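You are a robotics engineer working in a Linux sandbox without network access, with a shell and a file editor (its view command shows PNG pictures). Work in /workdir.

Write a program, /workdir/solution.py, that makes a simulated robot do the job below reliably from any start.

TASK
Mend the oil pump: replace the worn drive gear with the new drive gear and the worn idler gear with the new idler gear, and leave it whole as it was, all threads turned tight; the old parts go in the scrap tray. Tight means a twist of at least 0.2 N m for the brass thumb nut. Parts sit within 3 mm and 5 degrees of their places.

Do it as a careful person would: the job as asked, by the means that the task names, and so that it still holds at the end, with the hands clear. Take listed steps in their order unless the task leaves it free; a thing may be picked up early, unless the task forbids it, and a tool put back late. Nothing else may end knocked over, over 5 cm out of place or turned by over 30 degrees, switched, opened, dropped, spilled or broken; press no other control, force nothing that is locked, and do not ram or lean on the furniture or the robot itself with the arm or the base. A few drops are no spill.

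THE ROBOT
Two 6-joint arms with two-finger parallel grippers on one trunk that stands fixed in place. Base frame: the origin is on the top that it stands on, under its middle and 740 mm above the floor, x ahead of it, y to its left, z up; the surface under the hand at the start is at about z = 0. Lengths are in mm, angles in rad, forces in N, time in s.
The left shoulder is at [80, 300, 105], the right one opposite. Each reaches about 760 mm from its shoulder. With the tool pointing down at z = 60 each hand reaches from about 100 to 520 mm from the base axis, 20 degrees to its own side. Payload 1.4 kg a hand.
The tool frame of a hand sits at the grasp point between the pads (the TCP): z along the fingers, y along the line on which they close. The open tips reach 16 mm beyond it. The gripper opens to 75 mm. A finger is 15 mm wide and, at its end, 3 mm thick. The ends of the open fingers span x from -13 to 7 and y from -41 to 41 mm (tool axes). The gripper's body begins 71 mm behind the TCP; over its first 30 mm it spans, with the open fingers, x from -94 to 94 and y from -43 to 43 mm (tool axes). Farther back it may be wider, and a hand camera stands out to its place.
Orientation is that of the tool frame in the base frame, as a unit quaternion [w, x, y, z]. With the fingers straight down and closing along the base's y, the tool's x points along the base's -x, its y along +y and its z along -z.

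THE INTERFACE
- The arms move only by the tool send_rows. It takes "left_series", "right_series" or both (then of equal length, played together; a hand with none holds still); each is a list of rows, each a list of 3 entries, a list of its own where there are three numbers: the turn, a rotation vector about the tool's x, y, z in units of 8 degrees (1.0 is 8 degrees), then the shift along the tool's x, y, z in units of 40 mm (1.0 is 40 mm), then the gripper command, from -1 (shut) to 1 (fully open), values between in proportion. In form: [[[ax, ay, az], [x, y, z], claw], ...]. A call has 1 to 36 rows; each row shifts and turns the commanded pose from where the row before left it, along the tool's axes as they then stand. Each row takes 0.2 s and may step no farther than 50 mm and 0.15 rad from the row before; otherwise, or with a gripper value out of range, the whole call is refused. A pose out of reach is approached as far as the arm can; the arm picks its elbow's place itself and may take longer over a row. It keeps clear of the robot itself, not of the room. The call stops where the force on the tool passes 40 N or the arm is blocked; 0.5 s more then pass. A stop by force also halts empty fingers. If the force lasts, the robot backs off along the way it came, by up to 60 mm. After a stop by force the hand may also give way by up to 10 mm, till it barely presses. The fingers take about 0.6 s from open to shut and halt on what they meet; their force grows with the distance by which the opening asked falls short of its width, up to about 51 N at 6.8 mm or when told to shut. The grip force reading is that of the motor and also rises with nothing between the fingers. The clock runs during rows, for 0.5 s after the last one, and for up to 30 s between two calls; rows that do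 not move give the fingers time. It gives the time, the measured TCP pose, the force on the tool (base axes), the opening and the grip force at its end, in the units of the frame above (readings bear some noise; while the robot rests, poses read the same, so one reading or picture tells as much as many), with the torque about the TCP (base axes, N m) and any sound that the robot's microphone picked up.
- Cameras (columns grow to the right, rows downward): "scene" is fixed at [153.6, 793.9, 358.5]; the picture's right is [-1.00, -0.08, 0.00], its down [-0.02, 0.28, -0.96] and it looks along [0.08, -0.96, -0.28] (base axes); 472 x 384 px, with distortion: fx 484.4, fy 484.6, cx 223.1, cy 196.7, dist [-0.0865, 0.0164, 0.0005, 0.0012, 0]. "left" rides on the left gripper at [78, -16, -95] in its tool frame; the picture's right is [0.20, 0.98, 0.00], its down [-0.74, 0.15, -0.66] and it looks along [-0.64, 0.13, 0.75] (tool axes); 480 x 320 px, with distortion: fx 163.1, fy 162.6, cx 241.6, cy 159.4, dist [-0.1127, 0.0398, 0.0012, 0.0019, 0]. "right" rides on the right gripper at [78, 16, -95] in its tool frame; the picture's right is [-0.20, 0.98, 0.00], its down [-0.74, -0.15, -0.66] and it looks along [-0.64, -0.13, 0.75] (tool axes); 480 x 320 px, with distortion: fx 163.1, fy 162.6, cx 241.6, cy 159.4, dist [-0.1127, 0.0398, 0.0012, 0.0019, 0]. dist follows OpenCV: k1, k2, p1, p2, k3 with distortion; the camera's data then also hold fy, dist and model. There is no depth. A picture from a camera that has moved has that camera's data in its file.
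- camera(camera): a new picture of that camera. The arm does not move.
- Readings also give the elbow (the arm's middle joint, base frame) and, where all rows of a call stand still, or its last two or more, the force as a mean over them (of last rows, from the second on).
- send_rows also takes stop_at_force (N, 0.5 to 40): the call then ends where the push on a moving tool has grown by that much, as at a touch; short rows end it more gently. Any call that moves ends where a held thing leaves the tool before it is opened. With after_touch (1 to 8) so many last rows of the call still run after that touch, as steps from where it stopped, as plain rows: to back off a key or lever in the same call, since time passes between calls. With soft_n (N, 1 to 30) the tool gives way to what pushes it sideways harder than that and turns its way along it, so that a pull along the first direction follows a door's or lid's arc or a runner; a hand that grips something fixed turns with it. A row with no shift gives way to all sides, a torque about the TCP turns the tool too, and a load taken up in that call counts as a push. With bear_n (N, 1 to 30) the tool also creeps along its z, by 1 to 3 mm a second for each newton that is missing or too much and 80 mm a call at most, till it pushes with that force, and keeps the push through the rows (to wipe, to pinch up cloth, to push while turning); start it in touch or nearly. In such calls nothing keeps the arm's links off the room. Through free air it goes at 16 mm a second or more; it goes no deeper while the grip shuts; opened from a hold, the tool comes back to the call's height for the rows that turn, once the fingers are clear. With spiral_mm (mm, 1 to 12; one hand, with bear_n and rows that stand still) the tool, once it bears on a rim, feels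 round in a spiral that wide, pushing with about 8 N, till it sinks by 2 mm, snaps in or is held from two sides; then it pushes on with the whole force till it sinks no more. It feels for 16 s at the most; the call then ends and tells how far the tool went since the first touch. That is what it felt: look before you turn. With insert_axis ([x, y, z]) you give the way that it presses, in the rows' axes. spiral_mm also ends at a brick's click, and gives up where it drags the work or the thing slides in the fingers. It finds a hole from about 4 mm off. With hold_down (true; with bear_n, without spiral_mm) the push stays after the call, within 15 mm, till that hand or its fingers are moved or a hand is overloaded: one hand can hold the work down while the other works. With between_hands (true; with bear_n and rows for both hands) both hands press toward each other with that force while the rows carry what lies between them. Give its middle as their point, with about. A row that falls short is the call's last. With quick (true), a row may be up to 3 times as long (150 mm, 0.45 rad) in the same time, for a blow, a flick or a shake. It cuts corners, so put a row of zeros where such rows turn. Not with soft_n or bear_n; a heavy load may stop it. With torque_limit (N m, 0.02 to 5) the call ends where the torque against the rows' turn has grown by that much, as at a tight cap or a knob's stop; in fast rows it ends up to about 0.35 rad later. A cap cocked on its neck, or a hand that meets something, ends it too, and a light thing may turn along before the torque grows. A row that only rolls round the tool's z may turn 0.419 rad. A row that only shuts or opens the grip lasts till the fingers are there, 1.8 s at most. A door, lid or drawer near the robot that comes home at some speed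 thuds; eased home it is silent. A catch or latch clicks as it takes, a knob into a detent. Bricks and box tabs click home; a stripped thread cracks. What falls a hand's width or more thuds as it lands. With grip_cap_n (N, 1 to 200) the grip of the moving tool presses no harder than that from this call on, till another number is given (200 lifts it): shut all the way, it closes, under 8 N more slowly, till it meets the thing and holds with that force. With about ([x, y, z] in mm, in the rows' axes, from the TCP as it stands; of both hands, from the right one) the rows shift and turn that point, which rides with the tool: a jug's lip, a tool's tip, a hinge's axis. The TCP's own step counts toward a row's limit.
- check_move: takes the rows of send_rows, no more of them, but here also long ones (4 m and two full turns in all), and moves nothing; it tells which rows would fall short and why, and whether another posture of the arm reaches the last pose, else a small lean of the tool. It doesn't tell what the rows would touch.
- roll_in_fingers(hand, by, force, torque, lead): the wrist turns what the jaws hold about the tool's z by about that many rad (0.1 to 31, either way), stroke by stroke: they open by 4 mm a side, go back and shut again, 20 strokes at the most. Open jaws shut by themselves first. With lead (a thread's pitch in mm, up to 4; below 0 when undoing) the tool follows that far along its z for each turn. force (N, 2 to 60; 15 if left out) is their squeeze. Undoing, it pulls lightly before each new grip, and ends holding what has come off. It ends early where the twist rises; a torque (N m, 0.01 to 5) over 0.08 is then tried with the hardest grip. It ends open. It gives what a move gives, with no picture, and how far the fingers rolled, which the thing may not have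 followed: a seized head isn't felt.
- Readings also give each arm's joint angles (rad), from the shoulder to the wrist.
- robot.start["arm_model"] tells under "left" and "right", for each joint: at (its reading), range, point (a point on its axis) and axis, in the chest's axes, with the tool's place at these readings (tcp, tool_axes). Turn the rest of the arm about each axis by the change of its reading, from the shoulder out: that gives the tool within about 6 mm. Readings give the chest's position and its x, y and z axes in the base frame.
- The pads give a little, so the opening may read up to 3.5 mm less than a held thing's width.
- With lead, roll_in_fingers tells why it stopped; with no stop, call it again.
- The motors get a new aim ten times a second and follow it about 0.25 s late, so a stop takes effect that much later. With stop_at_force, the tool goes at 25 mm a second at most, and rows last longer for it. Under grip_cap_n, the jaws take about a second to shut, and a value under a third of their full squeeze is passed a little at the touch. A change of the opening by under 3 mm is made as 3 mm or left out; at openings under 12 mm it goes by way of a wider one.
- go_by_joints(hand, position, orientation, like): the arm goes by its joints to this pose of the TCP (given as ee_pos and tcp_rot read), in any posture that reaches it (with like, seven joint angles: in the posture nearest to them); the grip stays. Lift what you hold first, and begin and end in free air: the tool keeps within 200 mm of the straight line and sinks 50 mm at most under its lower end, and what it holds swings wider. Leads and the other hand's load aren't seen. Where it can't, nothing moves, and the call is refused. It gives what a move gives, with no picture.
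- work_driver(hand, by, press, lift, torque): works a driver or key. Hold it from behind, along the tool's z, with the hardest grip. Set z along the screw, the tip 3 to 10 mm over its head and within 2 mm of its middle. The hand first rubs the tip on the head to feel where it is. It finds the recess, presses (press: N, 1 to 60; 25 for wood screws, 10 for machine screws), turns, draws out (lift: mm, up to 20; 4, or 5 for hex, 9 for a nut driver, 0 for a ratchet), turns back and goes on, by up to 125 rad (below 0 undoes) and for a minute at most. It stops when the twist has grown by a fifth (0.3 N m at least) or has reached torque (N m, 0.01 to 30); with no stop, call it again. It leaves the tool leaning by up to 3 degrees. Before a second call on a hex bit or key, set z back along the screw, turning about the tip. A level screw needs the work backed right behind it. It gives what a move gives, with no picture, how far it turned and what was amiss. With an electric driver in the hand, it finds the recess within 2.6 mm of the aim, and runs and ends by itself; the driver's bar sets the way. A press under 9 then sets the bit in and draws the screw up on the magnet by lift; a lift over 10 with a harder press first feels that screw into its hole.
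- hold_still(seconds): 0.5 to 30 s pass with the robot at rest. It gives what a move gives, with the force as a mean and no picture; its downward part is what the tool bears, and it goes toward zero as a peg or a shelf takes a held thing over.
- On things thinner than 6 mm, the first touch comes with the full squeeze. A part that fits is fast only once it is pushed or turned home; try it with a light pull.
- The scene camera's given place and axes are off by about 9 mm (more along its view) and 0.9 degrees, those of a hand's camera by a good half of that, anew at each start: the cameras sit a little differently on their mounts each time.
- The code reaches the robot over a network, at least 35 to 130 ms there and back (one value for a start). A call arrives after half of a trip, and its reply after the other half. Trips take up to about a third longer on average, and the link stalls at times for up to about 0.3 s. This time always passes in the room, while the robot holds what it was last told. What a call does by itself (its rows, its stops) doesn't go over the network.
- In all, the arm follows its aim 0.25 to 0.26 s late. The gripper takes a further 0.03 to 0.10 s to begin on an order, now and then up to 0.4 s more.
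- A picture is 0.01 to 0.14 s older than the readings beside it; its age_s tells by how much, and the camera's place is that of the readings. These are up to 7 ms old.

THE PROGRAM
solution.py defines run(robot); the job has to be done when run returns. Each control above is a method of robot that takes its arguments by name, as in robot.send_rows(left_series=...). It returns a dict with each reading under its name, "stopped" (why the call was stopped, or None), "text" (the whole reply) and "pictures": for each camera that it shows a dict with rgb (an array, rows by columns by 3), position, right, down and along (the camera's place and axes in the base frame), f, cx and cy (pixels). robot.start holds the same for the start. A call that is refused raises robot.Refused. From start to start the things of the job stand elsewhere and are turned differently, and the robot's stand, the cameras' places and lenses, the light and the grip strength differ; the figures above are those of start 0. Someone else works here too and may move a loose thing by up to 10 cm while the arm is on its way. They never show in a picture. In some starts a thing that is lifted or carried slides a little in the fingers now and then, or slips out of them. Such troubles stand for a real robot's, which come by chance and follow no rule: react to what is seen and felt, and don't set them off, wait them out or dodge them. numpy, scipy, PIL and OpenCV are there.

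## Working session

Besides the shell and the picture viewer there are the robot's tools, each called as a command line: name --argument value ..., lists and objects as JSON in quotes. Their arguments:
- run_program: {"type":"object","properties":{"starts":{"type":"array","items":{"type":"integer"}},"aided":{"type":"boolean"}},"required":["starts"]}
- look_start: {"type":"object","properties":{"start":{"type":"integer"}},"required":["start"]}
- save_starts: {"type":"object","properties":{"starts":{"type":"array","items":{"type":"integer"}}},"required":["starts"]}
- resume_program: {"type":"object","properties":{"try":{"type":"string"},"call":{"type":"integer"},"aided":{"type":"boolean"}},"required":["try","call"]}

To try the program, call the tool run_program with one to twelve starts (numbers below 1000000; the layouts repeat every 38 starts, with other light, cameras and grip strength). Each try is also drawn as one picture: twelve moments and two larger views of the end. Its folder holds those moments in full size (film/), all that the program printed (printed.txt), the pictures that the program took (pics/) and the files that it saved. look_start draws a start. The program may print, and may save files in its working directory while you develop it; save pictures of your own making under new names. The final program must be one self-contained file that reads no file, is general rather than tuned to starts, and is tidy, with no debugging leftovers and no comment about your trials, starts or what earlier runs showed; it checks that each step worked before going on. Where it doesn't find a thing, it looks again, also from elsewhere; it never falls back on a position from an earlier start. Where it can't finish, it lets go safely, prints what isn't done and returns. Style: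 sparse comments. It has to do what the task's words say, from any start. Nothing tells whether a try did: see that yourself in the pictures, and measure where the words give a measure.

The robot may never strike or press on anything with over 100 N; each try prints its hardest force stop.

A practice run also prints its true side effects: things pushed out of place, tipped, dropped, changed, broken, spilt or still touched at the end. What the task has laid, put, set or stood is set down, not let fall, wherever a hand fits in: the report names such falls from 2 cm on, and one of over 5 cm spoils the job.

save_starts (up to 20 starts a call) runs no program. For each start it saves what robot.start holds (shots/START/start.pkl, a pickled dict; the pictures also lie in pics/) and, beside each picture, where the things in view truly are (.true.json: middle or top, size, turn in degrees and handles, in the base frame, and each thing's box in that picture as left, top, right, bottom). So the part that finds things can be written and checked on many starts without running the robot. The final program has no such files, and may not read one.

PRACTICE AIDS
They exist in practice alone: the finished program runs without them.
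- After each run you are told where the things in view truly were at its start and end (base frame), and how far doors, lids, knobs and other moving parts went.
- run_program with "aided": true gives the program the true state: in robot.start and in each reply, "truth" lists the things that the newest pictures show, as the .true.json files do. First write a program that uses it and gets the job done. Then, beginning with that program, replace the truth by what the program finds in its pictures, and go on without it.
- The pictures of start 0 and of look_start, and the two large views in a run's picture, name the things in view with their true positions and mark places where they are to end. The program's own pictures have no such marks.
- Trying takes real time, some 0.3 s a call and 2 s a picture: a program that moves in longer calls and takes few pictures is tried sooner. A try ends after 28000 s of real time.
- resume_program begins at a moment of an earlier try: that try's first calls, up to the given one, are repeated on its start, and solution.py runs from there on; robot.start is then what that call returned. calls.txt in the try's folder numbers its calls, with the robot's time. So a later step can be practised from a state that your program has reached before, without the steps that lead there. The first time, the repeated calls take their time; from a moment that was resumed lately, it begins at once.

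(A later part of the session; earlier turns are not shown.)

run_program --starts '[1025,1026,1027,1028,1029,1030,1031,1032,1033,1034,1035,1053]'

```text
start 1025: the program ran to its end; ended at 1605 s after 735 calls; force stops 0; side effects: none; picture: runs/053_start1025/film.png
truly, at the start (base frame, mm): new drive gear middle [368.0, 163.0, 18.0], turned -66.0 degrees; new idler gear middle [193.0, 118.0, 25.0], turned -93.0 degrees; pump cover middle [270.0, -100.0, 79.0], turned -90.0 degrees; brass thumb nut middle [270.0, -38.0, 95.0], turned -90.0 degrees; brass thumb nut middle [270.0, -162.0, 95.0], turned -90.0 degrees; worn drive gear middle [270.0, -84.0, 69.0], turned -90.0 degrees; scrap tray top [261.0, -400.0, 4.0], turned -50.0 degrees; scrap tray middle [261.0, -400.0, 15.0], turned -50.0 degrees; leaflet middle [626.0, -39.0, 133.0], turned -89.0 degrees
truly, at the end (base frame, mm): new drive gear middle [270.0, -84.0, 69.0], turned -18.0 degrees; new idler gear middle [270.0, -116.0, 60.0], turned -73.0 degrees; pump cover middle [270.0, -100.0, 79.0], turned -90.0 degrees; brass thumb nut middle [270.0, -38.0, 95.0], turned 36.0 degrees; brass thumb nut middle [270.0, -162.0, 95.0], turned -9.0 degrees; worn drive gear middle [229.0, -391.0, 38.0], turned 129.0 degrees; worn idler gear middle [294.0, -415.0, 29.0], turned -53.0 degrees; scrap tray middle [261.0, -400.0, 15.0], turned -50.0 degrees; exhaust valve box middle [10.0, -500.0, 14.0], turned -96.0 degrees
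A thumb nut is tight: the twist reads 0.51 N m.
A thumb nut is tight: the twist reads 0.46 N m.
The pump is mended.

start 1026: the program ran to its end; ended at 1210 s after 631 calls; force stops 0; side effects: none; picture: runs/053_start1026/film.png
truly, at the start (base frame, mm): new drive gear middle [261.0, 268.0, 34.0], turned -5.0 degrees; pump cover middle [270.0, -100.0, 79.0], turned -90.0 degrees; brass thumb nut middle [270.0, -38.0, 95.0], turned -90.0 degrees; brass thumb nut middle [270.0, -162.0, 95.0], turned -90.0 degrees; worn drive gear middle [270.0, -84.0, 69.0], turned -90.0 degrees; scrap tray top [203.0, -424.0, 4.0], turned -101.0 degrees; scrap tray middle [203.0, -424.0, 15.0], turned -101.0 degrees; leaflet middle [521.0, -12.0, 133.0], turned -102.0 degrees
truly, at the end (base frame, mm): new drive gear middle [270.0, -84.0, 69.0], turned -125.0 degrees; new idler gear middle [270.0, -116.0, 60.0], turned 72.0 degrees; pump cover middle [271.0, -100.0, 79.0], turned -90.0 degrees; brass thumb nut middle [270.0, -38.0, 95.0], turned -5.0 degrees; worn drive gear middle [181.0, -450.0, 38.0], turned 105.0 degrees; worn idler gear middle [227.0, -398.0, 29.0], turned 169.0 degrees; scrap tray top [203.0, -424.0, 4.0], turned -101.0 degrees; scrap tray middle [203.0, -424.0, 15.0], turned -101.0 degrees; exhaust valve box middle [10.0, -500.0, 14.0], turned -96.0 degrees
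Trying to scrap the worn idler gear: the worn idler gear slipped out
A thumb nut is tight: the twist reads 0.49 N m.
A thumb nut is tight: the twist reads 0.55 N m.
The pump is mended.

start 1027: the program ran to its end; ended at 934 s after 498 calls; force stops 0; side effects: none; picture: runs/053_start1027/film.png
truly, at the start (base frame, mm): new drive gear middle [348.0, 29.0, 34.0], turned -93.0 degrees; new idler gear middle [347.0, -171.0, 25.0], turned -96.0 degrees; pump cover middle [270.0, -100.0, 79.0], turned -90.0 degrees; brass thumb nut middle [270.0, -38.0, 95.0], turned -90.0 degrees; brass thumb nut middle [270.0, -162.0, 95.0], turned -90.0 degrees; worn drive gear middle [270.0, -84.0, 69.0], turned -90.0 degrees; scrap tray top [233.0, -331.0, 4.0], turned -60.0 degrees; scrap tray middle [233.0, -331.0, 15.0], turned -60.0 degrees; leaflet middle [545.0, 32.0, 133.0], turned -109.0 degrees
truly, at the end (base frame, mm): new drive gear middle [270.0, -84.0, 69.0], turned -90.0 degrees; new idler gear middle [270.0, -116.0, 60.0], turned -36.0 degrees; pump cover middle [271.0, -100.0, 79.0], turned -90.0 degrees; brass thumb nut middle [270.0, -38.0, 95.0], turned 12.0 degrees; brass thumb nut middle [270.0, -162.0, 95.0], turned 29.0 degrees; worn drive gear middle [234.0, -368.0, 38.0], turned 137.0 degrees; worn idler gear middle [236.0, -296.0, 29.0], turned 21.0 degrees; scrap tray top [233.0, -331.0, 4.0], turned -60.0 degrees; scrap tray middle [233.0, -331.0, 15.0], turned -60.0 degrees; exhaust valve box middle [10.0, -500.0, 14.0], turned -96.0 degrees
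A thumb nut is tight: the twist reads 0.54 N m.
A thumb nut is tight: the twist reads 0.51 N m.
The pump is mended.

start 1028: the program ran to its end; ended at 1268 s after 688 calls; force stops 0; side effects: none; picture: runs/053_start1028/film.png
truly, at the start (base frame, mm): new drive gear middle [85.0, 141.0, 34.0], turned 33.0 degrees; new idler gear middle [96.0, -9.0, 25.0], turned 140.0 degrees; pump cover middle [170.0, -150.0, 79.0], turned -90.0 degrees; brass thumb nut middle [170.0, -88.0, 95.0], turned -90.0 degrees; brass thumb nut middle [170.0, -212.0, 95.0], turned -90.0 degrees; worn drive gear middle [170.0, -134.0, 69.0], turned -90.0 degrees; scrap tray top [272.0, -419.0, 4.0], turned -53.0 degrees; scrap tray middle [272.0, -419.0, 15.0], turned -53.0 degrees; leaflet middle [408.0, -43.0, 133.0], turned -84.0 degrees
truly, at the end (base frame, mm): new drive gear middle [170.0, -134.0, 69.0], turned 19.0 degrees; pump cover middle [170.0, -150.0, 79.0], turned -89.0 degrees; brass thumb nut middle [170.0, -88.0, 95.0], turned 42.0 degrees; brass thumb nut middle [170.0, -212.0, 95.0], turned -75.0 degrees; worn drive gear middle [240.0, -407.0, 38.0], turned 178.0 degrees; worn idler gear middle [306.0, -435.0, 29.0], turned -51.0 degrees; scrap tray top [272.0, -419.0, 4.0], turned -53.0 degrees; scrap tray middle [272.0, -419.0, 15.0], turned -53.0 degrees; exhaust valve box middle [-90.0, -550.0, 14.0], turned -96.0 degrees
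Trying to scrap the worn idler gear: the worn idler gear slipped out
Trying to fit the new drive gear: the new drive gear does not go in
A thumb nut is tight: the twist reads 0.51 N m.
A thumb nut is tight: the twist reads 0.46 N m.
The pump is mended.

start 1029: the program ran to its end; ended at 960 s after 469 calls; force stops 0; side effects: none; picture: runs/053_start1029/film.png
truly, at the start (base frame, mm): new drive gear middle [296.0, 327.0, 34.0], turned 125.0 degrees; new idler gear middle [44.0, 84.0, 25.0], turned 158.0 degrees; pump cover middle [220.0, -50.0, 79.0], turned -90.0 degrees; brass thumb nut middle [220.0, 12.0, 95.0], turned -90.0 degrees; brass thumb nut middle [220.0, -112.0, 95.0], turned -90.0 degrees; worn drive gear middle [220.0, -34.0, 69.0], turned -90.0 degrees; scrap tray top [356.0, -298.0, 4.0], turned -72.0 degrees; scrap tray middle [356.0, -298.0, 15.0], turned -72.0 degrees; leaflet middle [513.0, 37.0, 133.0], turned -90.0 degrees
truly, at the end (base frame, mm): new drive gear middle [220.0, -34.0, 69.0], turned 91.0 degrees; pump cover middle [221.0, -50.0, 79.0], turned -90.0 degrees; brass thumb nut middle [220.0, 12.0, 95.0], turned -87.0 degrees; brass thumb nut middle [220.0, -112.0, 95.0], turned 27.0 degrees; worn drive gear middle [331.0, -277.0, 38.0], turned 160.0 degrees; worn idler gear middle [384.0, -322.0, 29.0], turned -167.0 degrees; scrap tray top [356.0, -298.0, 4.0], turned -72.0 degrees; scrap tray middle [356.0, -298.0, 15.0], turned -72.0 degrees; exhaust valve box middle [-40.0, -450.0, 14.0], turned -96.0 degrees
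A thumb nut is tight: the twist reads 0.62 N m.
A thumb nut is tight: the twist reads 0.56 N m.
The pump is mended.

start 1030: the program ran to its end; ended at 1025 s after 557 calls; force stops 0; side effects: none; picture: runs/053_start1030/film.png
truly, at the start (base frame, mm): new drive gear middle [445.0, -9.0, 34.0], turned -60.0 degrees; new idler gear middle [435.0, 191.0, 25.0], turned -113.0 degrees; pump cover middle [320.0, -150.0, 79.0], turned -90.0 degrees; brass thumb nut middle [320.0, -88.0, 95.0], turned -90.0 degrees; brass thumb nut middle [320.0, -212.0, 95.0], turned -90.0 degrees; worn drive gear middle [320.0, -134.0, 69.0], turned -90.0 degrees; scrap tray top [236.0, -354.0, 4.0], turned -88.0 degrees; scrap tray middle [236.0, -354.0, 15.0], turned -88.0 degrees; leaflet middle [616.0, -80.0, 133.0], turned -84.0 degrees; exhaust valve box middle [60.0, -550.0, 14.0], turned -96.0 degrees
truly, at the end (base frame, mm): new drive gear middle [320.0, -134.0, 69.0], turned -85.0 degrees; new idler gear middle [320.0, -166.0, 60.0], turned 175.0 degrees; pump cover middle [320.0, -150.0, 79.0], turned -90.0 degrees; brass thumb nut middle [320.0, -88.0, 95.0], turned -49.0 degrees; brass thumb nut middle [320.0, -212.0, 95.0], turned 9.0 degrees; worn drive gear middle [217.0, -325.0, 38.0], turned -118.0 degrees; worn idler gear middle [258.0, -386.0, 29.0], turned -49.0 degrees; scrap tray top [236.0, -354.0, 4.0], turned -88.0 degrees; scrap tray middle [236.0, -354.0, 15.0], turned -88.0 degrees; exhaust valve box middle [60.0, -550.0, 14.0], turned -96.0 degrees
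A thumb nut is tight: the twist reads 0.56 N m.
A thumb nut is tight: the twist reads 0.53 N m.
The pump is mended.

start 1031: the program ran to its end; ended at 1066 s after 515 calls; force stops 0; side effects: none; picture: runs/053_start1031/film.png
truly, at the start (base frame, mm): new drive gear middle [436.0, 199.0, 34.0], turned -85.0 degrees; new idler gear middle [208.0, -112.0, 25.0], turned 48.0 degrees; pump cover middle [320.0, -150.0, 79.0], turned -90.0 degrees; brass thumb nut middle [320.0, -88.0, 95.0], turned -90.0 degrees; brass thumb nut middle [320.0, -212.0, 95.0], turned -90.0 degrees; worn drive gear middle [320.0, -134.0, 69.0], turned -90.0 degrees; scrap tray top [252.0, -371.0, 4.0], turned -120.0 degrees; scrap tray middle [252.0, -371.0, 15.0], turned -120.0 degrees; leaflet middle [572.0, -133.0, 133.0], turned -70.0 degrees; exhaust valve box middle [60.0, -550.0, 14.0], turned -96.0 degrees
truly, at the end (base frame, mm): new drive gear middle [320.0, -134.0, 69.0], turned -126.0 degrees; new idler gear middle [320.0, -166.0, 60.0], turned 72.0 degrees; pump cover middle [320.0, -150.0, 79.0], turned -90.0 degrees; brass thumb nut middle [320.0, -212.0, 95.0], turned 49.0 degrees; worn drive gear middle [224.0, -390.0, 38.0], turned -143.0 degrees; worn idler gear middle [285.0, -354.0, 29.0], turned 3.0 degrees; scrap tray top [252.0, -371.0, 4.0], turned -120.0 degrees; scrap tray middle [252.0, -371.0, 15.0], turned -120.0 degrees; exhaust valve box middle [60.0, -550.0, 14.0], turned -96.0 degrees
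A thumb nut is tight: the twist reads 0.50 N m.
A thumb nut is tight: the twist reads 0.50 N m.
The pump is mended.

start 1032: the program ran to its end; ended at 916 s after 492 calls; force stops 0; side effects: none; picture: runs/053_start1032/film.png
truly, at the start (base frame, mm): new drive gear middle [214.0, 126.0, 34.0], turned -66.0 degrees; new idler gear middle [303.0, 17.0, 25.0], turned 162.0 degrees; pump cover middle [320.0, -150.0, 79.0], turned -90.0 degrees; brass thumb nut middle [320.0, -88.0, 95.0], turned -90.0 degrees; brass thumb nut middle [320.0, -212.0, 95.0], turned -90.0 degrees; worn drive gear middle [320.0, -134.0, 69.0], turned -90.0 degrees; scrap tray top [286.0, -469.0, 4.0], turned -113.0 degrees; leaflet middle [587.0, -204.0, 133.0], turned -111.0 degrees; scrap tray middle [286.0, -469.0, 15.0], turned -113.0 degrees; exhaust valve box middle [60.0, -550.0, 14.0], turned -96.0 degrees
truly, at the end (base frame, mm): new drive gear middle [320.0, -134.0, 69.0], turned -54.0 degrees; new idler gear middle [320.0, -166.0, 60.0], turned 35.0 degrees; pump cover middle [320.0, -150.0, 79.0], turned -90.0 degrees; brass thumb nut middle [320.0, -88.0, 95.0], turned 152.0 degrees; brass thumb nut middle [320.0, -212.0, 95.0], turned -45.0 degrees; worn drive gear middle [282.0, -438.0, 38.0], turned 123.0 degrees; worn idler gear middle [291.0, -507.0, 29.0], turned -118.0 degrees; scrap tray top [286.0, -469.0, 4.0], turned -113.0 degrees; scrap tray middle [286.0, -469.0, 15.0], turned -113.0 degrees; exhaust valve box middle [60.0, -550.0, 14.0], turned -96.0 degrees
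A thumb nut is tight: the twist reads 0.57 N m.
A thumb nut is tight: the twist reads 0.55 N m.
The pump is mended.

start 1033: the program ran to its end; ended at 886 s after 470 calls; force stops 0; side effects: none; picture: runs/053_start1033/film.png
truly, at the start (base frame, mm): new drive gear middle [324.0, 87.0, 34.0], turned 92.0 degrees; new idler gear middle [97.0, 18.0, 25.0], turned 107.0 degrees; pump cover middle [170.0, -100.0, 79.0], turned -90.0 degrees; brass thumb nut middle [170.0, -38.0, 95.0], turned -90.0 degrees; brass thumb nut middle [170.0, -162.0, 95.0], turned -90.0 degrees; worn drive gear middle [170.0, -84.0, 69.0], turned -90.0 degrees; scrap tray top [255.0, -353.0, 4.0], turned -115.0 degrees; scrap tray middle [255.0, -353.0, 15.0], turned -115.0 degrees; leaflet middle [518.0, 8.0, 133.0], turned -98.0 degrees
truly, at the end (base frame, mm): new drive gear middle [170.0, -84.0, 69.0], turned 54.0 degrees; new idler gear middle [170.0, -116.0, 60.0], turned 108.0 degrees; pump cover middle [170.0, -100.0, 79.0], turned -90.0 degrees; brass thumb nut middle [170.0, -38.0, 95.0], turned 25.0 degrees; brass thumb nut middle [170.0, -162.0, 95.0], turned 20.0 degrees; worn drive gear middle [231.0, -374.0, 38.0], turned -140.0 degrees; worn idler gear middle [285.0, -335.0, 29.0], turned -128.0 degrees; scrap tray top [255.0, -353.0, 4.0], turned -115.0 degrees; scrap tray middle [255.0, -353.0, 15.0], turned -115.0 degrees; exhaust valve box middle [-90.0, -500.0, 14.0], turned -96.0 degrees
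A thumb nut is tight: the twist reads 0.66 N m.
A thumb nut is tight: the twist reads 0.51 N m.
The pump is mended.

start 1034: the program ran to its end; ended at 1036 s after 549 calls; force stops 0; side effects: none; picture: runs/053_start1034/film.png
truly, at the start (base frame, mm): new drive gear middle [318.0, 149.0, 39.0], turned 36.0 degrees; new idler gear middle [305.0, -190.0, 33.0], turned -163.0 degrees; pump cover middle [270.0, -100.0, 79.0], turned -90.0 degrees; brass thumb nut middle [270.0, -38.0, 95.0], turned -90.0 degrees; brass thumb nut middle [270.0, -162.0, 95.0], turned -90.0 degrees; worn drive gear middle [270.0, -84.0, 69.0], turned -90.0 degrees; scrap tray top [227.0, -405.0, 4.0], turned -73.0 degrees; scrap tray middle [227.0, -405.0, 15.0], turned -73.0 degrees; leaflet middle [574.0, -116.0, 133.0], turned -78.0 degrees
truly, at the end (base frame, mm): new drive gear middle [270.0, -84.0, 69.0], turned -18.0 degrees; new idler gear middle [270.0, -116.0, 60.0], turned -2.0 degrees; pump cover middle [271.0, -100.0, 79.0], turned -90.0 degrees; brass thumb nut middle [270.0, -38.0, 95.0], turned 27.0 degrees; worn drive gear middle [201.0, -384.0, 38.0], turned 125.0 degrees; worn idler gear middle [254.0, -430.0, 29.0], turned -61.0 degrees; scrap tray top [227.0, -405.0, 4.0], turned -73.0 degrees; scrap tray middle [227.0, -405.0, 15.0], turned -73.0 degrees; exhaust valve box middle [10.0, -500.0, 14.0], turned -96.0 degrees
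Trying to put the cover on: the cover is not where it was
A thumb nut is tight: the twist reads 0.46 N m.
A thumb nut is tight: the twist reads 0.58 N m.
The pump is mended.

start 1035: the program ran to its end; ended at 1054 s after 556 calls; force stops 0; side effects: none; picture: runs/053_start1035/film.png
truly, at the start (base frame, mm): new drive gear middle [262.0, 120.0, 34.0], turned -112.0 degrees; new idler gear middle [387.0, 12.0, 25.0], turned -4.0 degrees; pump cover middle [320.0, -100.0, 79.0], turned -90.0 degrees; brass thumb nut middle [320.0, -38.0, 95.0], turned -90.0 degrees; brass thumb nut middle [320.0, -162.0, 95.0], turned -90.0 degrees; worn drive gear middle [320.0, -84.0, 69.0], turned -90.0 degrees; scrap tray middle [243.0, -336.0, 15.0], turned -83.0 degrees; leaflet middle [578.0, -108.0, 133.0], turned -76.0 degrees; exhaust valve box middle [60.0, -500.0, 14.0], turned -96.0 degrees
truly, at the end (base frame, mm): new drive gear middle [320.0, -84.0, 69.0], turned -126.0 degrees; new idler gear middle [320.0, -116.0, 60.0], turned 72.0 degrees; pump cover middle [320.0, -100.0, 79.0], turned -90.0 degrees; brass thumb nut middle [320.0, -38.0, 95.0], turned 83.0 degrees; brass thumb nut middle [320.0, -162.0, 95.0], turned 165.0 degrees; worn drive gear middle [229.0, -371.0, 38.0], turned 132.0 degrees; worn idler gear middle [258.0, -304.0, 29.0], turned 17.0 degrees; scrap tray top [243.0, -336.0, 4.0], turned -83.0 degrees; scrap tray middle [243.0, -336.0, 15.0], turned -83.0 degrees; exhaust valve box middle [60.0, -500.0, 14.0], turned -96.0 degrees
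A thumb nut is tight: the twist reads 0.53 N m.
A thumb nut is tight: the twist reads 0.70 N m.
The pump is mended.

start 1053: the program ran to its end; ended at 1019 s after 506 calls; force stops 0; side effects: none; picture: runs/053_start1053/film.png
truly, at the start (base frame, mm): new idler gear middle [86.0, 122.0, 25.0], turned 138.0 degrees; pump cover middle [220.0, 50.0, 79.0], turned -90.0 degrees; brass thumb nut middle [220.0, 112.0, 95.0], turned -90.0 degrees; brass thumb nut middle [220.0, -12.0, 95.0], turned -90.0 degrees; worn drive gear middle [220.0, 66.0, 69.0], turned -90.0 degrees; scrap tray top [357.0, -265.0, 4.0], turned -61.0 degrees; scrap tray middle [357.0, -265.0, 15.0], turned -61.0 degrees; leaflet middle [494.0, 146.0, 133.0], turned -83.0 degrees
truly, at the end (base frame, mm): new drive gear middle [220.0, 66.0, 69.0], turned -54.0 degrees; pump cover middle [220.0, 50.0, 79.0], turned -90.0 degrees; brass thumb nut middle [220.0, 112.0, 95.0], turned 2.0 degrees; brass thumb nut middle [220.0, -12.0, 95.0], turned 1.0 degrees; worn drive gear middle [326.0, -248.0, 38.0], turned -149.0 degrees; worn idler gear middle [390.0, -284.0, 29.0], turned -72.0 degrees; scrap tray top [357.0, -265.0, 4.0], turned -61.0 degrees; exhaust valve box middle [-40.0, -350.0, 14.0], turned -96.0 degrees; scrap tray middle [357.0, -265.0, 15.0], turned -61.0 degrees; leaflet middle [494.0, 146.0, 133.0], turned -83.0 degrees
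A thumb nut is tight: the twist reads 0.49 N m.
A thumb nut is tight: the twist reads 0.52 N m.
The pump is mended.
```

```bash
cd /workdir/tools; cat verify.py; ls -d ../runs/053_*; python3 verify.py 053 270,-100 270,-100 270,-100 170,-150 220,-50 320,-150 320,-150 320,-150 170,-100 270,-100 320,-100 220,50
```

```text
"""verify.py RUN_PREFIX x,y ...: for each try, the last look at the open pump with a gear in the fingers, and the last look of all."""
from dev import *
runs=sorted(glob.glob(f'/workdir/runs/{sys.argv[1]}_*'));places=[tuple(map(float,a.split(','))) for a in sys.argv[2:]]
def load_pic(f):
    j=json.load(open(f));rgb=cv2.imread(f[:-5]+'.png')[...,::-1];p=Picture(dict(j,rgb=rgb));p.rgb=rgb;return p
def cut(p,P,r,text):
    c=np.clip(p.project(P),r,p.size-r).astype(int)
    im=cv2.resize((255*(p.rgb[c[1]-r:c[1]+r,c[0]-r:c[0]+r]/255.)**.7).astype(np.uint8),(280,280),interpolation=cv2.INTER_CUBIC)
    cv2.putText(im,text,(3,14),0,.5,(255,0,0),1);return im
A,B=[],[]
for run,(x,y) in zip(runs,places):
    fs=sorted((f for f in glob.glob(run+'/pics/*.json') if 'true' not in f and 'scene' not in f),key=lambda f:int(f.split('/')[-1].split('_')[0]))
    ps=[load_pic(f) for f in fs[-60:]];idler=np.array([x,y-16,69])
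    low=[i for i in range(len(ps)-18) if norm((ps[i].eye-idler)[:2])<130 and 120<ps[i].eye[2]<197 and ps[i].shows(ps[i].project(idler),40)
         and norm(ps[i].project(idler)-[240,150])<45]
    i=low[-1]
    A.append(cut(ps[i],idler+[0,10,0],55,run[-9:]+' open'))
    p=max(ps[-3:],key=lambda p:-unit(p.eye-idler)[2]);B.append(cut(p,np.array([x,y,85]),70,run[-9:]+' end'))
def rows(L):
    L=L+[0*L[0]]*(-len(L)%5);return np.vstack([np.hstack(L[i:i+5]) for i in range(0,len(L),5)])
cv2.imwrite('/workdir/view/a.png',rows(A)[...,::-1]);cv2.imwrite('/workdir/view/b.png',rows(B)[...,::-1])
../runs/053_start1025
../runs/053_start1026
../runs/053_start1027
../runs/053_start1028
../runs/053_start1029
../runs/053_start1030
../runs/053_start1031
../runs/053_start1032
../runs/053_start1033
../runs/053_start1034
../runs/053_start1035
../runs/053_start1053
```

View /workdir/view/a.png

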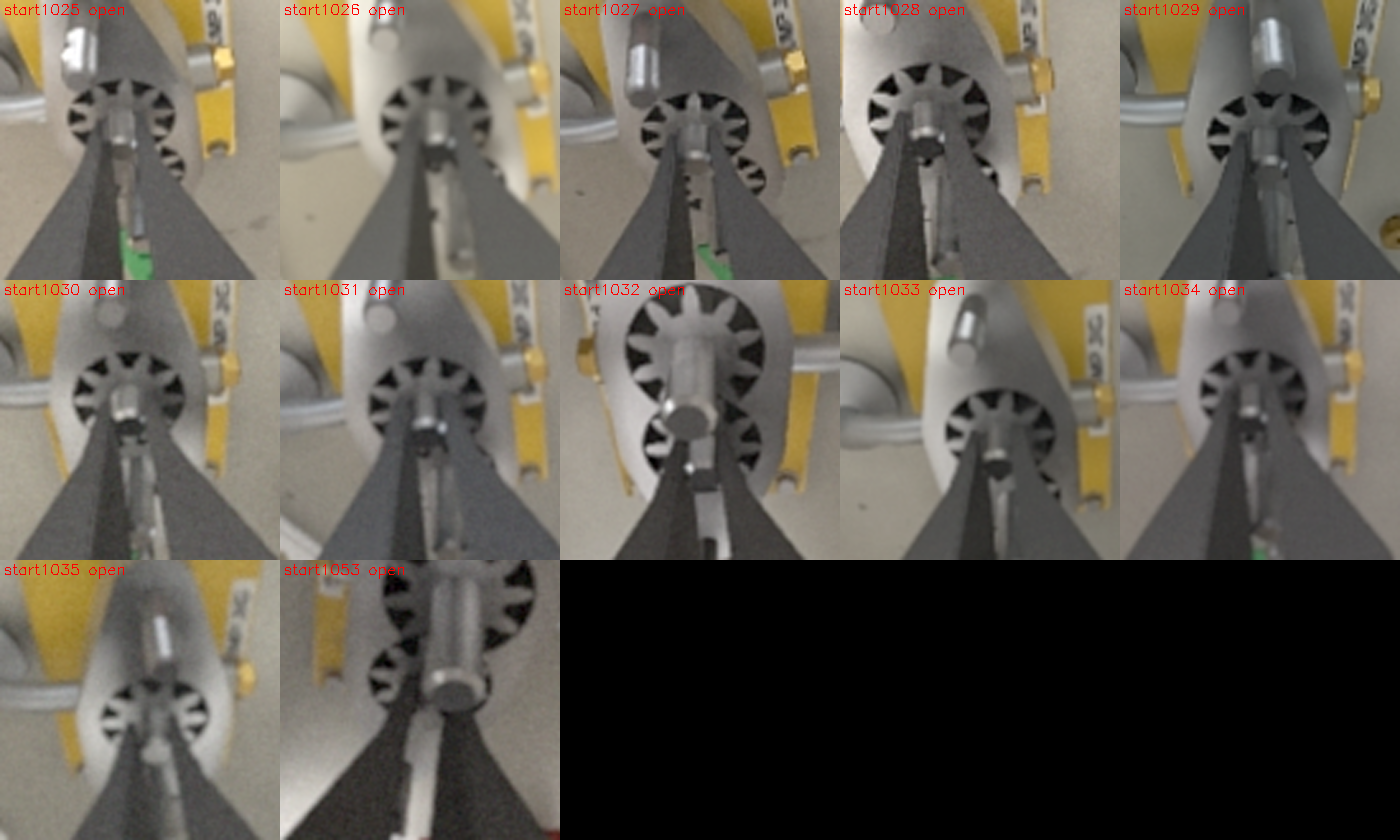

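View /workdir/view/b.png

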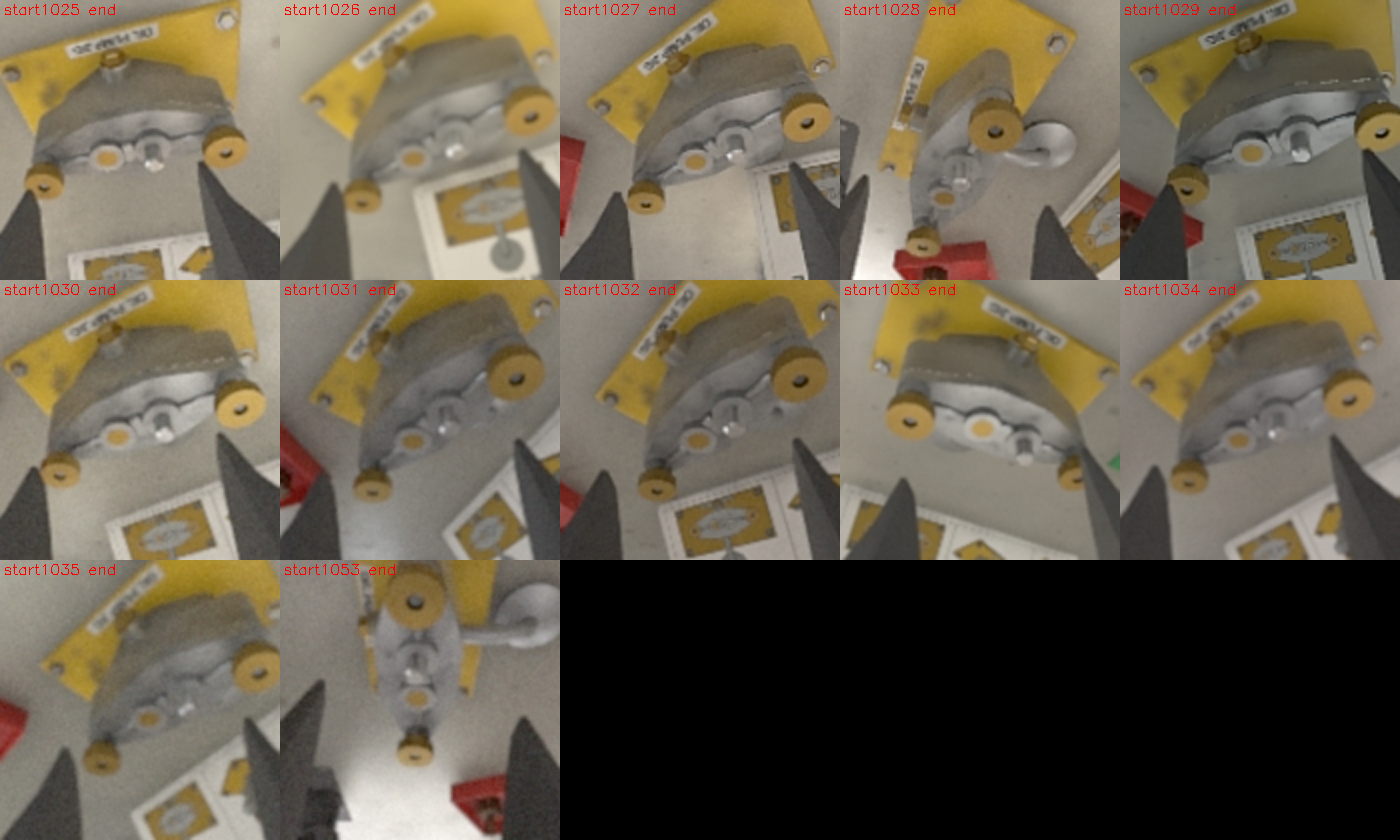

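run_program --starts '[1036,1037,1038,1039,1040,1041,1042,1043,1044,1045,1046,1047]'

```text
start 1036: the program ran to its end; ended at 944 s after 504 calls; force stops 0; side effects: none; picture: runs/054_start1036/film.png
truly, at the start (base frame, mm): new drive gear middle [370.0, 206.0, 34.0], turned 101.0 degrees; new idler gear middle [149.0, 178.0, 25.0], turned -138.0 degrees; pump cover middle [220.0, 0.0, 79.0], turned -90.0 degrees; brass thumb nut middle [220.0, 62.0, 95.0], turned -90.0 degrees; brass thumb nut middle [220.0, -62.0, 95.0], turned -90.0 degrees; worn drive gear middle [220.0, 16.0, 69.0], turned -90.0 degrees; scrap tray top [274.0, -277.0, 4.0], turned -121.0 degrees; scrap tray middle [274.0, -277.0, 15.0], turned -121.0 degrees; leaflet middle [558.0, -73.0, 133.0], turned -92.0 degrees
truly, at the end (base frame, mm): new drive gear middle [220.0, 16.0, 69.0], turned 60.0 degrees; pump cover middle [220.0, 0.0, 79.0], turned -90.0 degrees; brass thumb nut middle [220.0, 62.0, 95.0], turned 32.0 degrees; brass thumb nut middle [220.0, -62.0, 95.0], turned 38.0 degrees; worn drive gear middle [244.0, -293.0, 38.0], turned -110.0 degrees; worn idler gear middle [305.0, -261.0, 29.0], turned 6.0 degrees; scrap tray top [274.0, -277.0, 4.0], turned -121.0 degrees; scrap tray middle [274.0, -277.0, 15.0], turned -121.0 degrees; exhaust valve box middle [-40.0, -400.0, 14.0], turned -96.0 degrees
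A thumb nut is tight: the twist reads 0.47 N m.
A thumb nut is tight: the twist reads 0.63 N m.
The pump is mended.

start 1037: the program ran to its end; ended at 1614 s after 925 calls; force stops 0; side effects: none; picture: runs/054_start1037/film.png
truly, at the start (base frame, mm): new drive gear middle [411.0, 233.0, 34.0], turned -154.0 degrees; new idler gear middle [420.0, 66.0, 25.0], turned -89.0 degrees; pump cover middle [320.0, -150.0, 79.0], turned -90.0 degrees; brass thumb nut middle [320.0, -88.0, 95.0], turned -90.0 degrees; brass thumb nut middle [320.0, -212.0, 95.0], turned -90.0 degrees; worn drive gear middle [320.0, -134.0, 69.0], turned -90.0 degrees; scrap tray top [263.0, -376.0, 4.0], turned -97.0 degrees; scrap tray middle [263.0, -376.0, 15.0], turned -97.0 degrees; leaflet middle [624.0, -23.0, 133.0], turned -72.0 degrees; exhaust valve box middle [60.0, -550.0, 14.0], turned -96.0 degrees
truly, at the end (base frame, mm): new drive gear middle [320.0, -134.0, 69.0], turned 162.0 degrees; pump cover middle [320.0, -150.0, 79.0], turned -90.0 degrees; brass thumb nut middle [320.0, -88.0, 95.0], turned -102.0 degrees; brass thumb nut middle [94.0, -186.0, 8.0], turned 178.0 degrees; worn drive gear middle [249.0, -345.0, 38.0], turned 144.0 degrees; worn idler gear middle [277.0, -410.0, 29.0], turned -76.0 degrees; scrap tray top [263.0, -376.0, 4.0], turned -97.0 degrees; scrap tray middle [263.0, -376.0, 15.0], turned -97.0 degrees; exhaust valve box middle [60.0, -550.0, 14.0], turned -96.0 degrees
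Trying to unscrew a thumb nut: the thumb nut slipped out
A thumb nut is tight: the twist reads 0.63 N m.
Trying to screw a thumb nut tight: the right arm was stopped: out of reach
Trying to screw a thumb nut tight: the right arm was stopped: out of reach
Trying to screw a thumb nut tight: the left arm was stopped: out of reach
Trying to screw a thumb nut tight: the left arm was stopped: out of reach
Trying to screw a thumb nut tight: the right arm was stopped: out of reach
Trying to screw a thumb nut tight: the thumb nut needs another grasp
Trying to screw a thumb nut tight: the right arm was stopped: out of reach
Trying to screw a thumb nut tight: the right arm was stopped: out of reach
Trying to screw a thumb nut tight: the left arm was stopped: out of reach
Trying to screw a thumb nut tight: the left arm was stopped: out of reach
Trying to screw a thumb nut tight: the thumb nut needs another grasp
Trying to screw a thumb nut tight: the left arm was stopped: out of reach
Trying to screw a thumb nut tight: the right arm was stopped: out of reach
Trying to screw a thumb nut tight: the right arm was stopped: out of reach
Trying to screw a thumb nut tight: cannot reach the thumb nut
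Trying to screw a thumb nut tight: the right arm was stopped: out of reach
Trying to screw a thumb nut tight: the fingers did not close on the thumb nut
Trying to screw a thumb nut tight: the right arm was stopped: out of reach
Trying to screw a thumb nut tight: the right arm was stopped: out of reach
Trying to screw a thumb nut tight: the right arm was stopped: out of reach
Not done: screw a thumb nut tight; see that the pump is whole

start 1038: the program ran to its end; ended at 1063 s after 536 calls; force stops 0; side effects: none; picture: runs/054_start1038/film.png
truly, at the start (base frame, mm): new drive gear middle [125.0, 30.0, 19.0], turned 7.0 degrees; new idler gear middle [112.0, -80.0, 25.0], turned -165.0 degrees; pump cover middle [170.0, -100.0, 79.0], turned -90.0 degrees; brass thumb nut middle [170.0, -38.0, 95.0], turned -90.0 degrees; brass thumb nut middle [170.0, -162.0, 95.0], turned -90.0 degrees; worn drive gear middle [170.0, -84.0, 69.0], turned -90.0 degrees; scrap tray top [228.0, -403.0, 4.0], turned -69.0 degrees; scrap tray middle [228.0, -403.0, 15.0], turned -69.0 degrees; leaflet middle [411.0, -69.0, 133.0], turned -87.0 degrees
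truly, at the end (base frame, mm): new drive gear middle [170.0, -84.0, 69.0], turned 162.0 degrees; pump cover middle [170.0, -99.0, 79.0], turned -90.0 degrees; brass thumb nut middle [170.0, -38.0, 95.0], turned 44.0 degrees; brass thumb nut middle [170.0, -162.0, 95.0], turned 15.0 degrees; worn drive gear middle [235.0, -372.0, 38.0], turned 136.0 degrees; worn idler gear middle [223.0, -440.0, 29.0], turned 160.0 degrees; scrap tray top [228.0, -403.0, 4.0], turned -69.0 degrees; scrap tray middle [228.0, -403.0, 15.0], turned -69.0 degrees; exhaust valve box middle [-90.0, -500.0, 14.0], turned -96.0 degrees; leaflet middle [411.0, -69.0, 133.0], turned -87.0 degrees
A thumb nut is tight: the twist reads 0.55 N m.
A thumb nut is tight: the twist reads 0.54 N m.
The pump is mended.

start 1039: the program ran to its end; ended at 991 s after 515 calls; force stops 0; side effects: none; picture: runs/054_start1039/film.png
truly, at the start (base frame, mm): new drive gear middle [383.0, 80.0, 34.0], turned 116.0 degrees; new idler gear middle [230.0, 274.0, 25.0], turned -100.0 degrees; pump cover middle [270.0, -100.0, 79.0], turned -90.0 degrees; brass thumb nut middle [270.0, -38.0, 95.0], turned -90.0 degrees; worn drive gear middle [270.0, -84.0, 69.0], turned -90.0 degrees; scrap tray top [245.0, -361.0, 4.0], turned -73.0 degrees; scrap tray middle [245.0, -361.0, 15.0], turned -73.0 degrees; leaflet middle [557.0, -110.0, 133.0], turned -100.0 degrees
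truly, at the end (base frame, mm): new drive gear middle [270.0, -84.0, 69.0], turned 54.0 degrees; new idler gear middle [270.0, -116.0, 60.0], turned -108.0 degrees; pump cover middle [270.0, -101.0, 79.0], turned -90.0 degrees; brass thumb nut middle [270.0, -38.0, 95.0], turned -31.0 degrees; worn drive gear middle [224.0, -337.0, 38.0], turned -124.0 degrees; worn idler gear middle [271.0, -386.0, 29.0], turned -48.0 degrees; scrap tray top [245.0, -361.0, 4.0], turned -73.0 degrees; scrap tray middle [245.0, -361.0, 15.0], turned -73.0 degrees; exhaust valve box middle [10.0, -500.0, 14.0], turned -96.0 degrees
A thumb nut is tight: the twist reads 0.61 N m.
A thumb nut is tight: the twist reads 0.48 N m.
The pump is mended.

start 1040: the program ran to its end; ended at 894 s after 465 calls; force stops 0; side effects: none; picture: runs/054_start1040/film.png
truly, at the start (base frame, mm): new drive gear middle [193.0, 205.0, 34.0], turned 93.0 degrees; new idler gear middle [325.0, 70.0, 25.0], turned 60.0 degrees; pump cover middle [220.0, 0.0, 79.0], turned -90.0 degrees; brass thumb nut middle [220.0, 62.0, 95.0], turned -90.0 degrees; brass thumb nut middle [220.0, -62.0, 95.0], turned -90.0 degrees; worn drive gear middle [220.0, 16.0, 69.0], turned -90.0 degrees; scrap tray top [240.0, -258.0, 4.0], turned -78.0 degrees; scrap tray middle [240.0, -258.0, 15.0], turned -78.0 degrees; leaflet middle [543.0, 87.0, 133.0], turned -86.0 degrees
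truly, at the end (base frame, mm): new drive gear middle [220.0, 16.0, 69.0], turned -17.0 degrees; pump cover middle [220.0, 0.0, 79.0], turned -90.0 degrees; brass thumb nut middle [220.0, 62.0, 95.0], turned 11.0 degrees; brass thumb nut middle [220.0, -62.0, 95.0], turned 46.0 degrees; worn drive gear middle [222.0, -234.0, 38.0], turned 179.0 degrees; worn idler gear middle [266.0, -282.0, 29.0], turned -113.0 degrees; scrap tray top [240.0, -259.0, 4.0], turned -78.0 degrees; scrap tray middle [240.0, -259.0, 15.0], turned -78.0 degrees; exhaust valve box middle [-40.0, -400.0, 14.0], turned -96.0 degrees
A thumb nut is tight: the twist reads 0.57 N m.
A thumb nut is tight: the twist reads 0.55 N m.
The pump is mended.

start 1041: the program ran to its end; ended at 1633 s after 558 calls; force stops 0; side effects: none; picture: runs/054_start1041/film.png
truly, at the start (base frame, mm): new drive gear middle [265.0, 327.0, 34.0], turned -155.0 degrees; new idler gear middle [98.0, 101.0, 25.0], turned -66.0 degrees; pump cover middle [220.0, -50.0, 79.0], turned -90.0 degrees; brass thumb nut middle [220.0, 12.0, 95.0], turned -90.0 degrees; brass thumb nut middle [220.0, -112.0, 95.0], turned -90.0 degrees; worn drive gear middle [220.0, -34.0, 69.0], turned -90.0 degrees; scrap tray top [299.0, -317.0, 4.0], turned -71.0 degrees; scrap tray middle [299.0, -317.0, 15.0], turned -71.0 degrees; leaflet middle [513.0, 24.0, 133.0], turned -96.0 degrees
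truly, at the end (base frame, mm): new drive gear middle [220.0, -34.0, 69.0], turned -17.0 degrees; new idler gear middle [27.0, 111.0, 19.0], turned -120.0 degrees; pump cover middle [225.0, -511.0, 9.0], turned 131.0 degrees; brass thumb nut middle [322.0, 86.0, 8.0], turned -60.0 degrees; brass thumb nut middle [329.0, -163.0, 8.0], turned -28.0 degrees; worn drive gear middle [273.0, -295.0, 38.0], turned -153.0 degrees; worn idler gear middle [326.0, -339.0, 29.0], turned -54.0 degrees; exhaust valve box middle [-40.0, -450.0, 14.0], turned -96.0 degrees
ler gear: no free way for the right hand
Trying to fit the new idler gear: no free way for the right hand
Trying to fit the new idler gear: no free way for the right hand
Trying to fit the new idler gear: no free way for the right hand
Trying to fit the new idler gear: no free way for the right hand
Trying to fit the new idler gear: no free way for the right hand
Trying to fit the new idler gear: no free way for the right hand
Trying to fit the new idler gear: no free way for the right hand
Trying to fit the new idler gear: no free way for the right hand
Trying to fit the new idler gear: no free way for the right hand
Trying to fit the new idler gear: no free way for the right hand
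Trying to fit the new idler gear: no free way for the right hand
Trying to fit the new idler gear: no free way for the right hand
Trying to fit the new idler gear: no free way for the right hand
Trying to fit the new idler gear: no free way for the right hand
Trying to fit the new idler gear: no free way for the right hand
Trying to fit the new idler gear: no free way for the right hand
Trying to fit the new idler gear: no free way for the right hand
Trying to fit the new idler gear: no free way for the right hand
Trying to clear the hands: no free way for the right hand
Trying to clear the hands: no free way for the right hand
Trying to clear the hands: no free way for the right hand
Trying to clear the hands: no free way for the right hand
Trying to clear the hands: no free way for the right hand
Trying to clear the hands: no free way for the right hand
Trying to clear the hands: no free way for the right hand
Trying to clear the hands: no free way for the right hand
Trying to clear the hands: no free way for the right hand
Trying to clear the hands: no free way for the right hand
Trying to clear the hands: no free way for the right hand
Trying to clear the hands: no free way for the right hand
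Trying to clear the hands: no free way for the right hand
Trying to clear the hands: no free way for the right hand
Trying to clear the hands: no free way for the right hand
Trying to clear the hands: no free way for the right hand
Trying to clear the hands: no free way for the right hand
Trying to clear the hands: no free way for the right hand
Trying to clear the hands: no free way for the right hand
Trying to clear the hands: no free way for the right hand
Not done: fit the new idler gear; put the cover on; screw a thumb nut tight; screw a thumb nut tight; see that the pump is whole

start 1042: the program ran to its end; ended at 950 s after 517 calls; force stops 0; side effects: none; picture: runs/054_start1042/film.png
truly, at the start (base frame, mm): new drive gear middle [231.0, -183.0, 34.0], turned 75.0 degrees; new idler gear middle [187.0, -117.0, 25.0], turned 81.0 degrees; pump cover middle [320.0, -150.0, 79.0], turned -90.0 degrees; brass thumb nut middle [320.0, -88.0, 95.0], turned -90.0 degrees; brass thumb nut middle [320.0, -212.0, 95.0], turned -90.0 degrees; worn drive gear middle [320.0, -134.0, 69.0], turned -90.0 degrees; scrap tray top [275.0, -388.0, 4.0], turned -115.0 degrees; leaflet middle [576.0, -206.0, 133.0], turned -98.0 degrees; scrap tray middle [275.0, -388.0, 15.0], turned -115.0 degrees; exhaust valve box middle [60.0, -550.0, 14.0], turned -96.0 degrees
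truly, at the end (base frame, mm): new drive gear middle [320.0, -134.0, 69.0], turned 90.0 degrees; new idler gear middle [320.0, -166.0, 60.0], turned 141.0 degrees; pump cover middle [320.0, -150.0, 79.0], turned -90.0 degrees; brass thumb nut middle [320.0, -88.0, 95.0], turned 142.0 degrees; brass thumb nut middle [320.0, -212.0, 95.0], turned 176.0 degrees; worn drive gear middle [272.0, -356.0, 38.0], turned -126.0 degrees; worn idler gear middle [279.0, -423.0, 29.0], turned -56.0 degrees; scrap tray top [275.0, -388.0, 4.0], turned -115.0 degrees; scrap tray middle [275.0, -388.0, 15.0], turned -115.0 degrees; exhaust valve box middle [60.0, -550.0, 14.0], turned -96.0 degrees; leaflet middle [576.0, -206.0, 133.0], turned -98.0 degrees
A thumb nut is tight: the twist reads 0.56 N m.
A thumb nut is tight: the twist reads 0.61 N m.
The pump is mended.

start 1043: the program ran to its end; ended at 901 s after 484 calls; force stops 0; side effects: none; picture: runs/054_start1043/film.png
truly, at the start (base frame, mm): new drive gear middle [3.0, 90.0, 34.0], turned -14.0 degrees; new idler gear middle [84.0, 72.0, 25.0], turned -159.0 degrees; pump cover middle [170.0, -100.0, 79.0], turned -90.0 degrees; brass thumb nut middle [170.0, -38.0, 95.0], turned -90.0 degrees; brass thumb nut middle [170.0, -162.0, 95.0], turned -90.0 degrees; worn drive gear middle [170.0, -84.0, 69.0], turned -90.0 degrees; scrap tray top [238.0, -338.0, 4.0], turned -60.0 degrees; leaflet middle [530.0, -186.0, 133.0], turned -86.0 degrees; scrap tray middle [238.0, -338.0, 15.0], turned -60.0 degrees
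truly, at the end (base frame, mm): new drive gear middle [170.0, -84.0, 69.0], turned -54.0 degrees; new idler gear middle [170.0, -116.0, 60.0], turned 179.0 degrees; pump cover middle [171.0, -100.0, 79.0], turned -90.0 degrees; brass thumb nut middle [170.0, -38.0, 95.0], turned 55.0 degrees; brass thumb nut middle [170.0, -162.0, 95.0], turned 41.0 degrees; worn drive gear middle [240.0, -306.0, 38.0], turned 153.0 degrees; worn idler gear middle [241.0, -373.0, 29.0], turned -139.0 degrees; scrap tray top [238.0, -338.0, 4.0], turned -60.0 degrees; scrap tray middle [238.0, -338.0, 15.0], turned -60.0 degrees; exhaust valve box middle [-90.0, -500.0, 14.0], turned -96.0 degrees; leaflet middle [530.0, -186.0, 133.0], turned -86.0 degrees
A thumb nut is tight: the twist reads 0.53 N m.
A thumb nut is tight: the twist reads 0.55 N m.
The pump is mended.

start 1044: the program ran to its end; ended at 1095 s after 559 calls; force stops 0; side effects: none; picture: runs/054_start1044/film.png
truly, at the start (base frame, mm): new drive gear middle [357.0, 137.0, 34.0], turned 42.0 degrees; new idler gear middle [138.0, 143.0, 25.0], turned -23.0 degrees; pump cover middle [220.0, -50.0, 79.0], turned -90.0 degrees; brass thumb nut middle [220.0, 12.0, 95.0], turned -90.0 degrees; brass thumb nut middle [220.0, -112.0, 95.0], turned -90.0 degrees; worn drive gear middle [220.0, -34.0, 69.0], turned -90.0 degrees; scrap tray top [244.0, -373.0, 4.0], turned -112.0 degrees; leaflet middle [545.0, -166.0, 133.0], turned -76.0 degrees; scrap tray middle [244.0, -373.0, 15.0], turned -112.0 degrees
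truly, at the end (base frame, mm): new drive gear middle [220.0, -34.0, 69.0], turned -54.0 degrees; pump cover middle [221.0, -50.0, 79.0], turned -90.0 degrees; brass thumb nut middle [220.0, 12.0, 95.0], turned -21.0 degrees; brass thumb nut middle [220.0, -112.0, 95.0], turned 170.0 degrees; worn drive gear middle [219.0, -395.0, 38.0], turned -139.0 degrees; worn idler gear middle [273.0, -353.0, 29.0], turned -20.0 degrees; scrap tray top [244.0, -373.0, 4.0], turned -112.0 degrees; scrap tray middle [244.0, -373.0, 15.0], turned -112.0 degrees; exhaust valve box middle [-40.0, -450.0, 14.0], turned -96.0 degrees
Trying to unscrew a thumb nut: the thumb nut slipped out
A thumb nut is tight: the twist reads 0.48 N m.
Trying to screw a thumb nut tight: the thumb nut slipped out
A thumb nut is tight: the twist reads 0.47 N m.
The pump is mended.

start 1045: the program ran to its end; ended at 1037 s after 521 calls; force stops 0; side effects: none; picture: runs/054_start1045/film.png
truly, at the start (base frame, mm): new drive gear middle [315.0, 219.0, 34.0], turned 169.0 degrees; new idler gear middle [180.0, 62.0, 25.0], turned 165.0 degrees; pump cover middle [220.0, -50.0, 79.0], turned -90.0 degrees; brass thumb nut middle [220.0, 12.0, 95.0], turned -90.0 degrees; brass thumb nut middle [220.0, -112.0, 95.0], turned -90.0 degrees; worn drive gear middle [220.0, -34.0, 69.0], turned -90.0 degrees; scrap tray top [239.0, -243.0, 4.0], turned 14.0 degrees; scrap tray middle [239.0, -243.0, 15.0], turned 14.0 degrees; leaflet middle [547.0, 3.0, 133.0], turned -95.0 degrees
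truly, at the end (base frame, mm): new drive gear middle [220.0, -34.0, 69.0], turned 90.0 degrees; pump cover middle [220.0, -49.0, 79.0], turned -90.0 degrees; brass thumb nut middle [220.0, 12.0, 95.0], turned -48.0 degrees; brass thumb nut middle [220.0, -112.0, 95.0], turned -110.0 degrees; worn drive gear middle [273.0, -253.0, 38.0], turned -145.0 degrees; worn idler gear middle [207.0, -233.0, 29.0], turned 176.0 degrees; scrap tray top [239.0, -243.0, 4.0], turned 14.0 degrees; scrap tray middle [239.0, -243.0, 15.0], turned 14.0 degrees; exhaust valve box middle [-40.0, -450.0, 14.0], turned -96.0 degrees
Trying to put the cover on: the cover is not where it was
A thumb nut is tight: the twist reads 0.46 N m.
A thumb nut is tight: the twist reads 0.49 N m.
The pump is mended.

start 1046: the program ran to its end; ended at 969 s after 515 calls; force stops 0; side effects: none; picture: runs/054_start1046/film.png
truly, at the start (base frame, mm): new drive gear middle [327.0, -13.0, 34.0], turned -94.0 degrees; new idler gear middle [126.0, 68.0, 25.0], turned 101.0 degrees; pump cover middle [270.0, -150.0, 79.0], turned -90.0 degrees; brass thumb nut middle [270.0, -88.0, 95.0], turned -90.0 degrees; brass thumb nut middle [270.0, -212.0, 95.0], turned -90.0 degrees; worn drive gear middle [270.0, -134.0, 69.0], turned -90.0 degrees; scrap tray top [300.0, -428.0, 4.0], turned -88.0 degrees; scrap tray middle [300.0, -428.0, 15.0], turned -88.0 degrees; leaflet middle [603.0, -182.0, 133.0], turned -95.0 degrees
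truly, at the end (base frame, mm): new drive gear middle [270.0, -134.0, 69.0], turned -54.0 degrees; new idler gear middle [270.0, -166.0, 60.0], turned 108.0 degrees; pump cover middle [271.0, -150.0, 79.0], turned -90.0 degrees; brass thumb nut middle [270.0, -88.0, 95.0], turned 21.0 degrees; brass thumb nut middle [270.0, -212.0, 95.0], turned 15.0 degrees; worn drive gear middle [279.0, -416.0, 22.0], turned -160.0 degrees; worn idler gear middle [321.0, -460.0, 29.0], turned -61.0 degrees; scrap tray top [300.0, -429.0, 4.0], turned -89.0 degrees; scrap tray middle [300.0, -429.0, 15.0], turned -89.0 degrees; exhaust valve box middle [10.0, -550.0, 14.0], turned -96.0 degrees
Trying to scrap the worn drive gear: the worn drive gear slipped out
A thumb nut is tight: the twist reads 0.71 N m.
A thumb nut is tight: the twist reads 0.61 N m.
The pump is mended.

start 1047: the program ran to its end; ended at 913 s after 475 calls; force stops 0; side effects: none; picture: runs/054_start1047/film.png
truly, at the start (base frame, mm): new drive gear middle [248.0, 349.0, 34.0], turned -2.0 degrees; new idler gear middle [113.0, 29.0, 25.0], turned -53.0 degrees; pump cover middle [220.0, 0.0, 79.0], turned -90.0 degrees; brass thumb nut middle [220.0, 62.0, 95.0], turned -90.0 degrees; brass thumb nut middle [220.0, -62.0, 95.0], turned -90.0 degrees; worn drive gear middle [220.0, 16.0, 69.0], turned -90.0 degrees; scrap tray top [217.0, -215.0, 4.0], turned -59.0 degrees; leaflet middle [545.0, 118.0, 133.0], turned -79.0 degrees; scrap tray middle [217.0, -215.0, 15.0], turned -59.0 degrees
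truly, at the end (base frame, mm): new drive gear middle [220.0, 16.0, 69.0], turned -126.0 degrees; pump cover middle [220.0, 0.0, 79.0], turned -90.0 degrees; brass thumb nut middle [220.0, 62.0, 95.0], turned 22.0 degrees; worn drive gear middle [185.0, -200.0, 38.0], turned -73.0 degrees; worn idler gear middle [249.0, -230.0, 29.0], turned -4.0 degrees; scrap tray top [217.0, -215.0, 4.0], turned -59.0 degrees; exhaust valve box middle [-40.0, -400.0, 14.0], turned -96.0 degrees; scrap tray middle [217.0, -215.0, 15.0], turned -59.0 degrees
A thumb nut is tight: the twist reads 0.57 N m.
A thumb nut is tight: the twist reads 0.56 N m.
The pump is mended.
```

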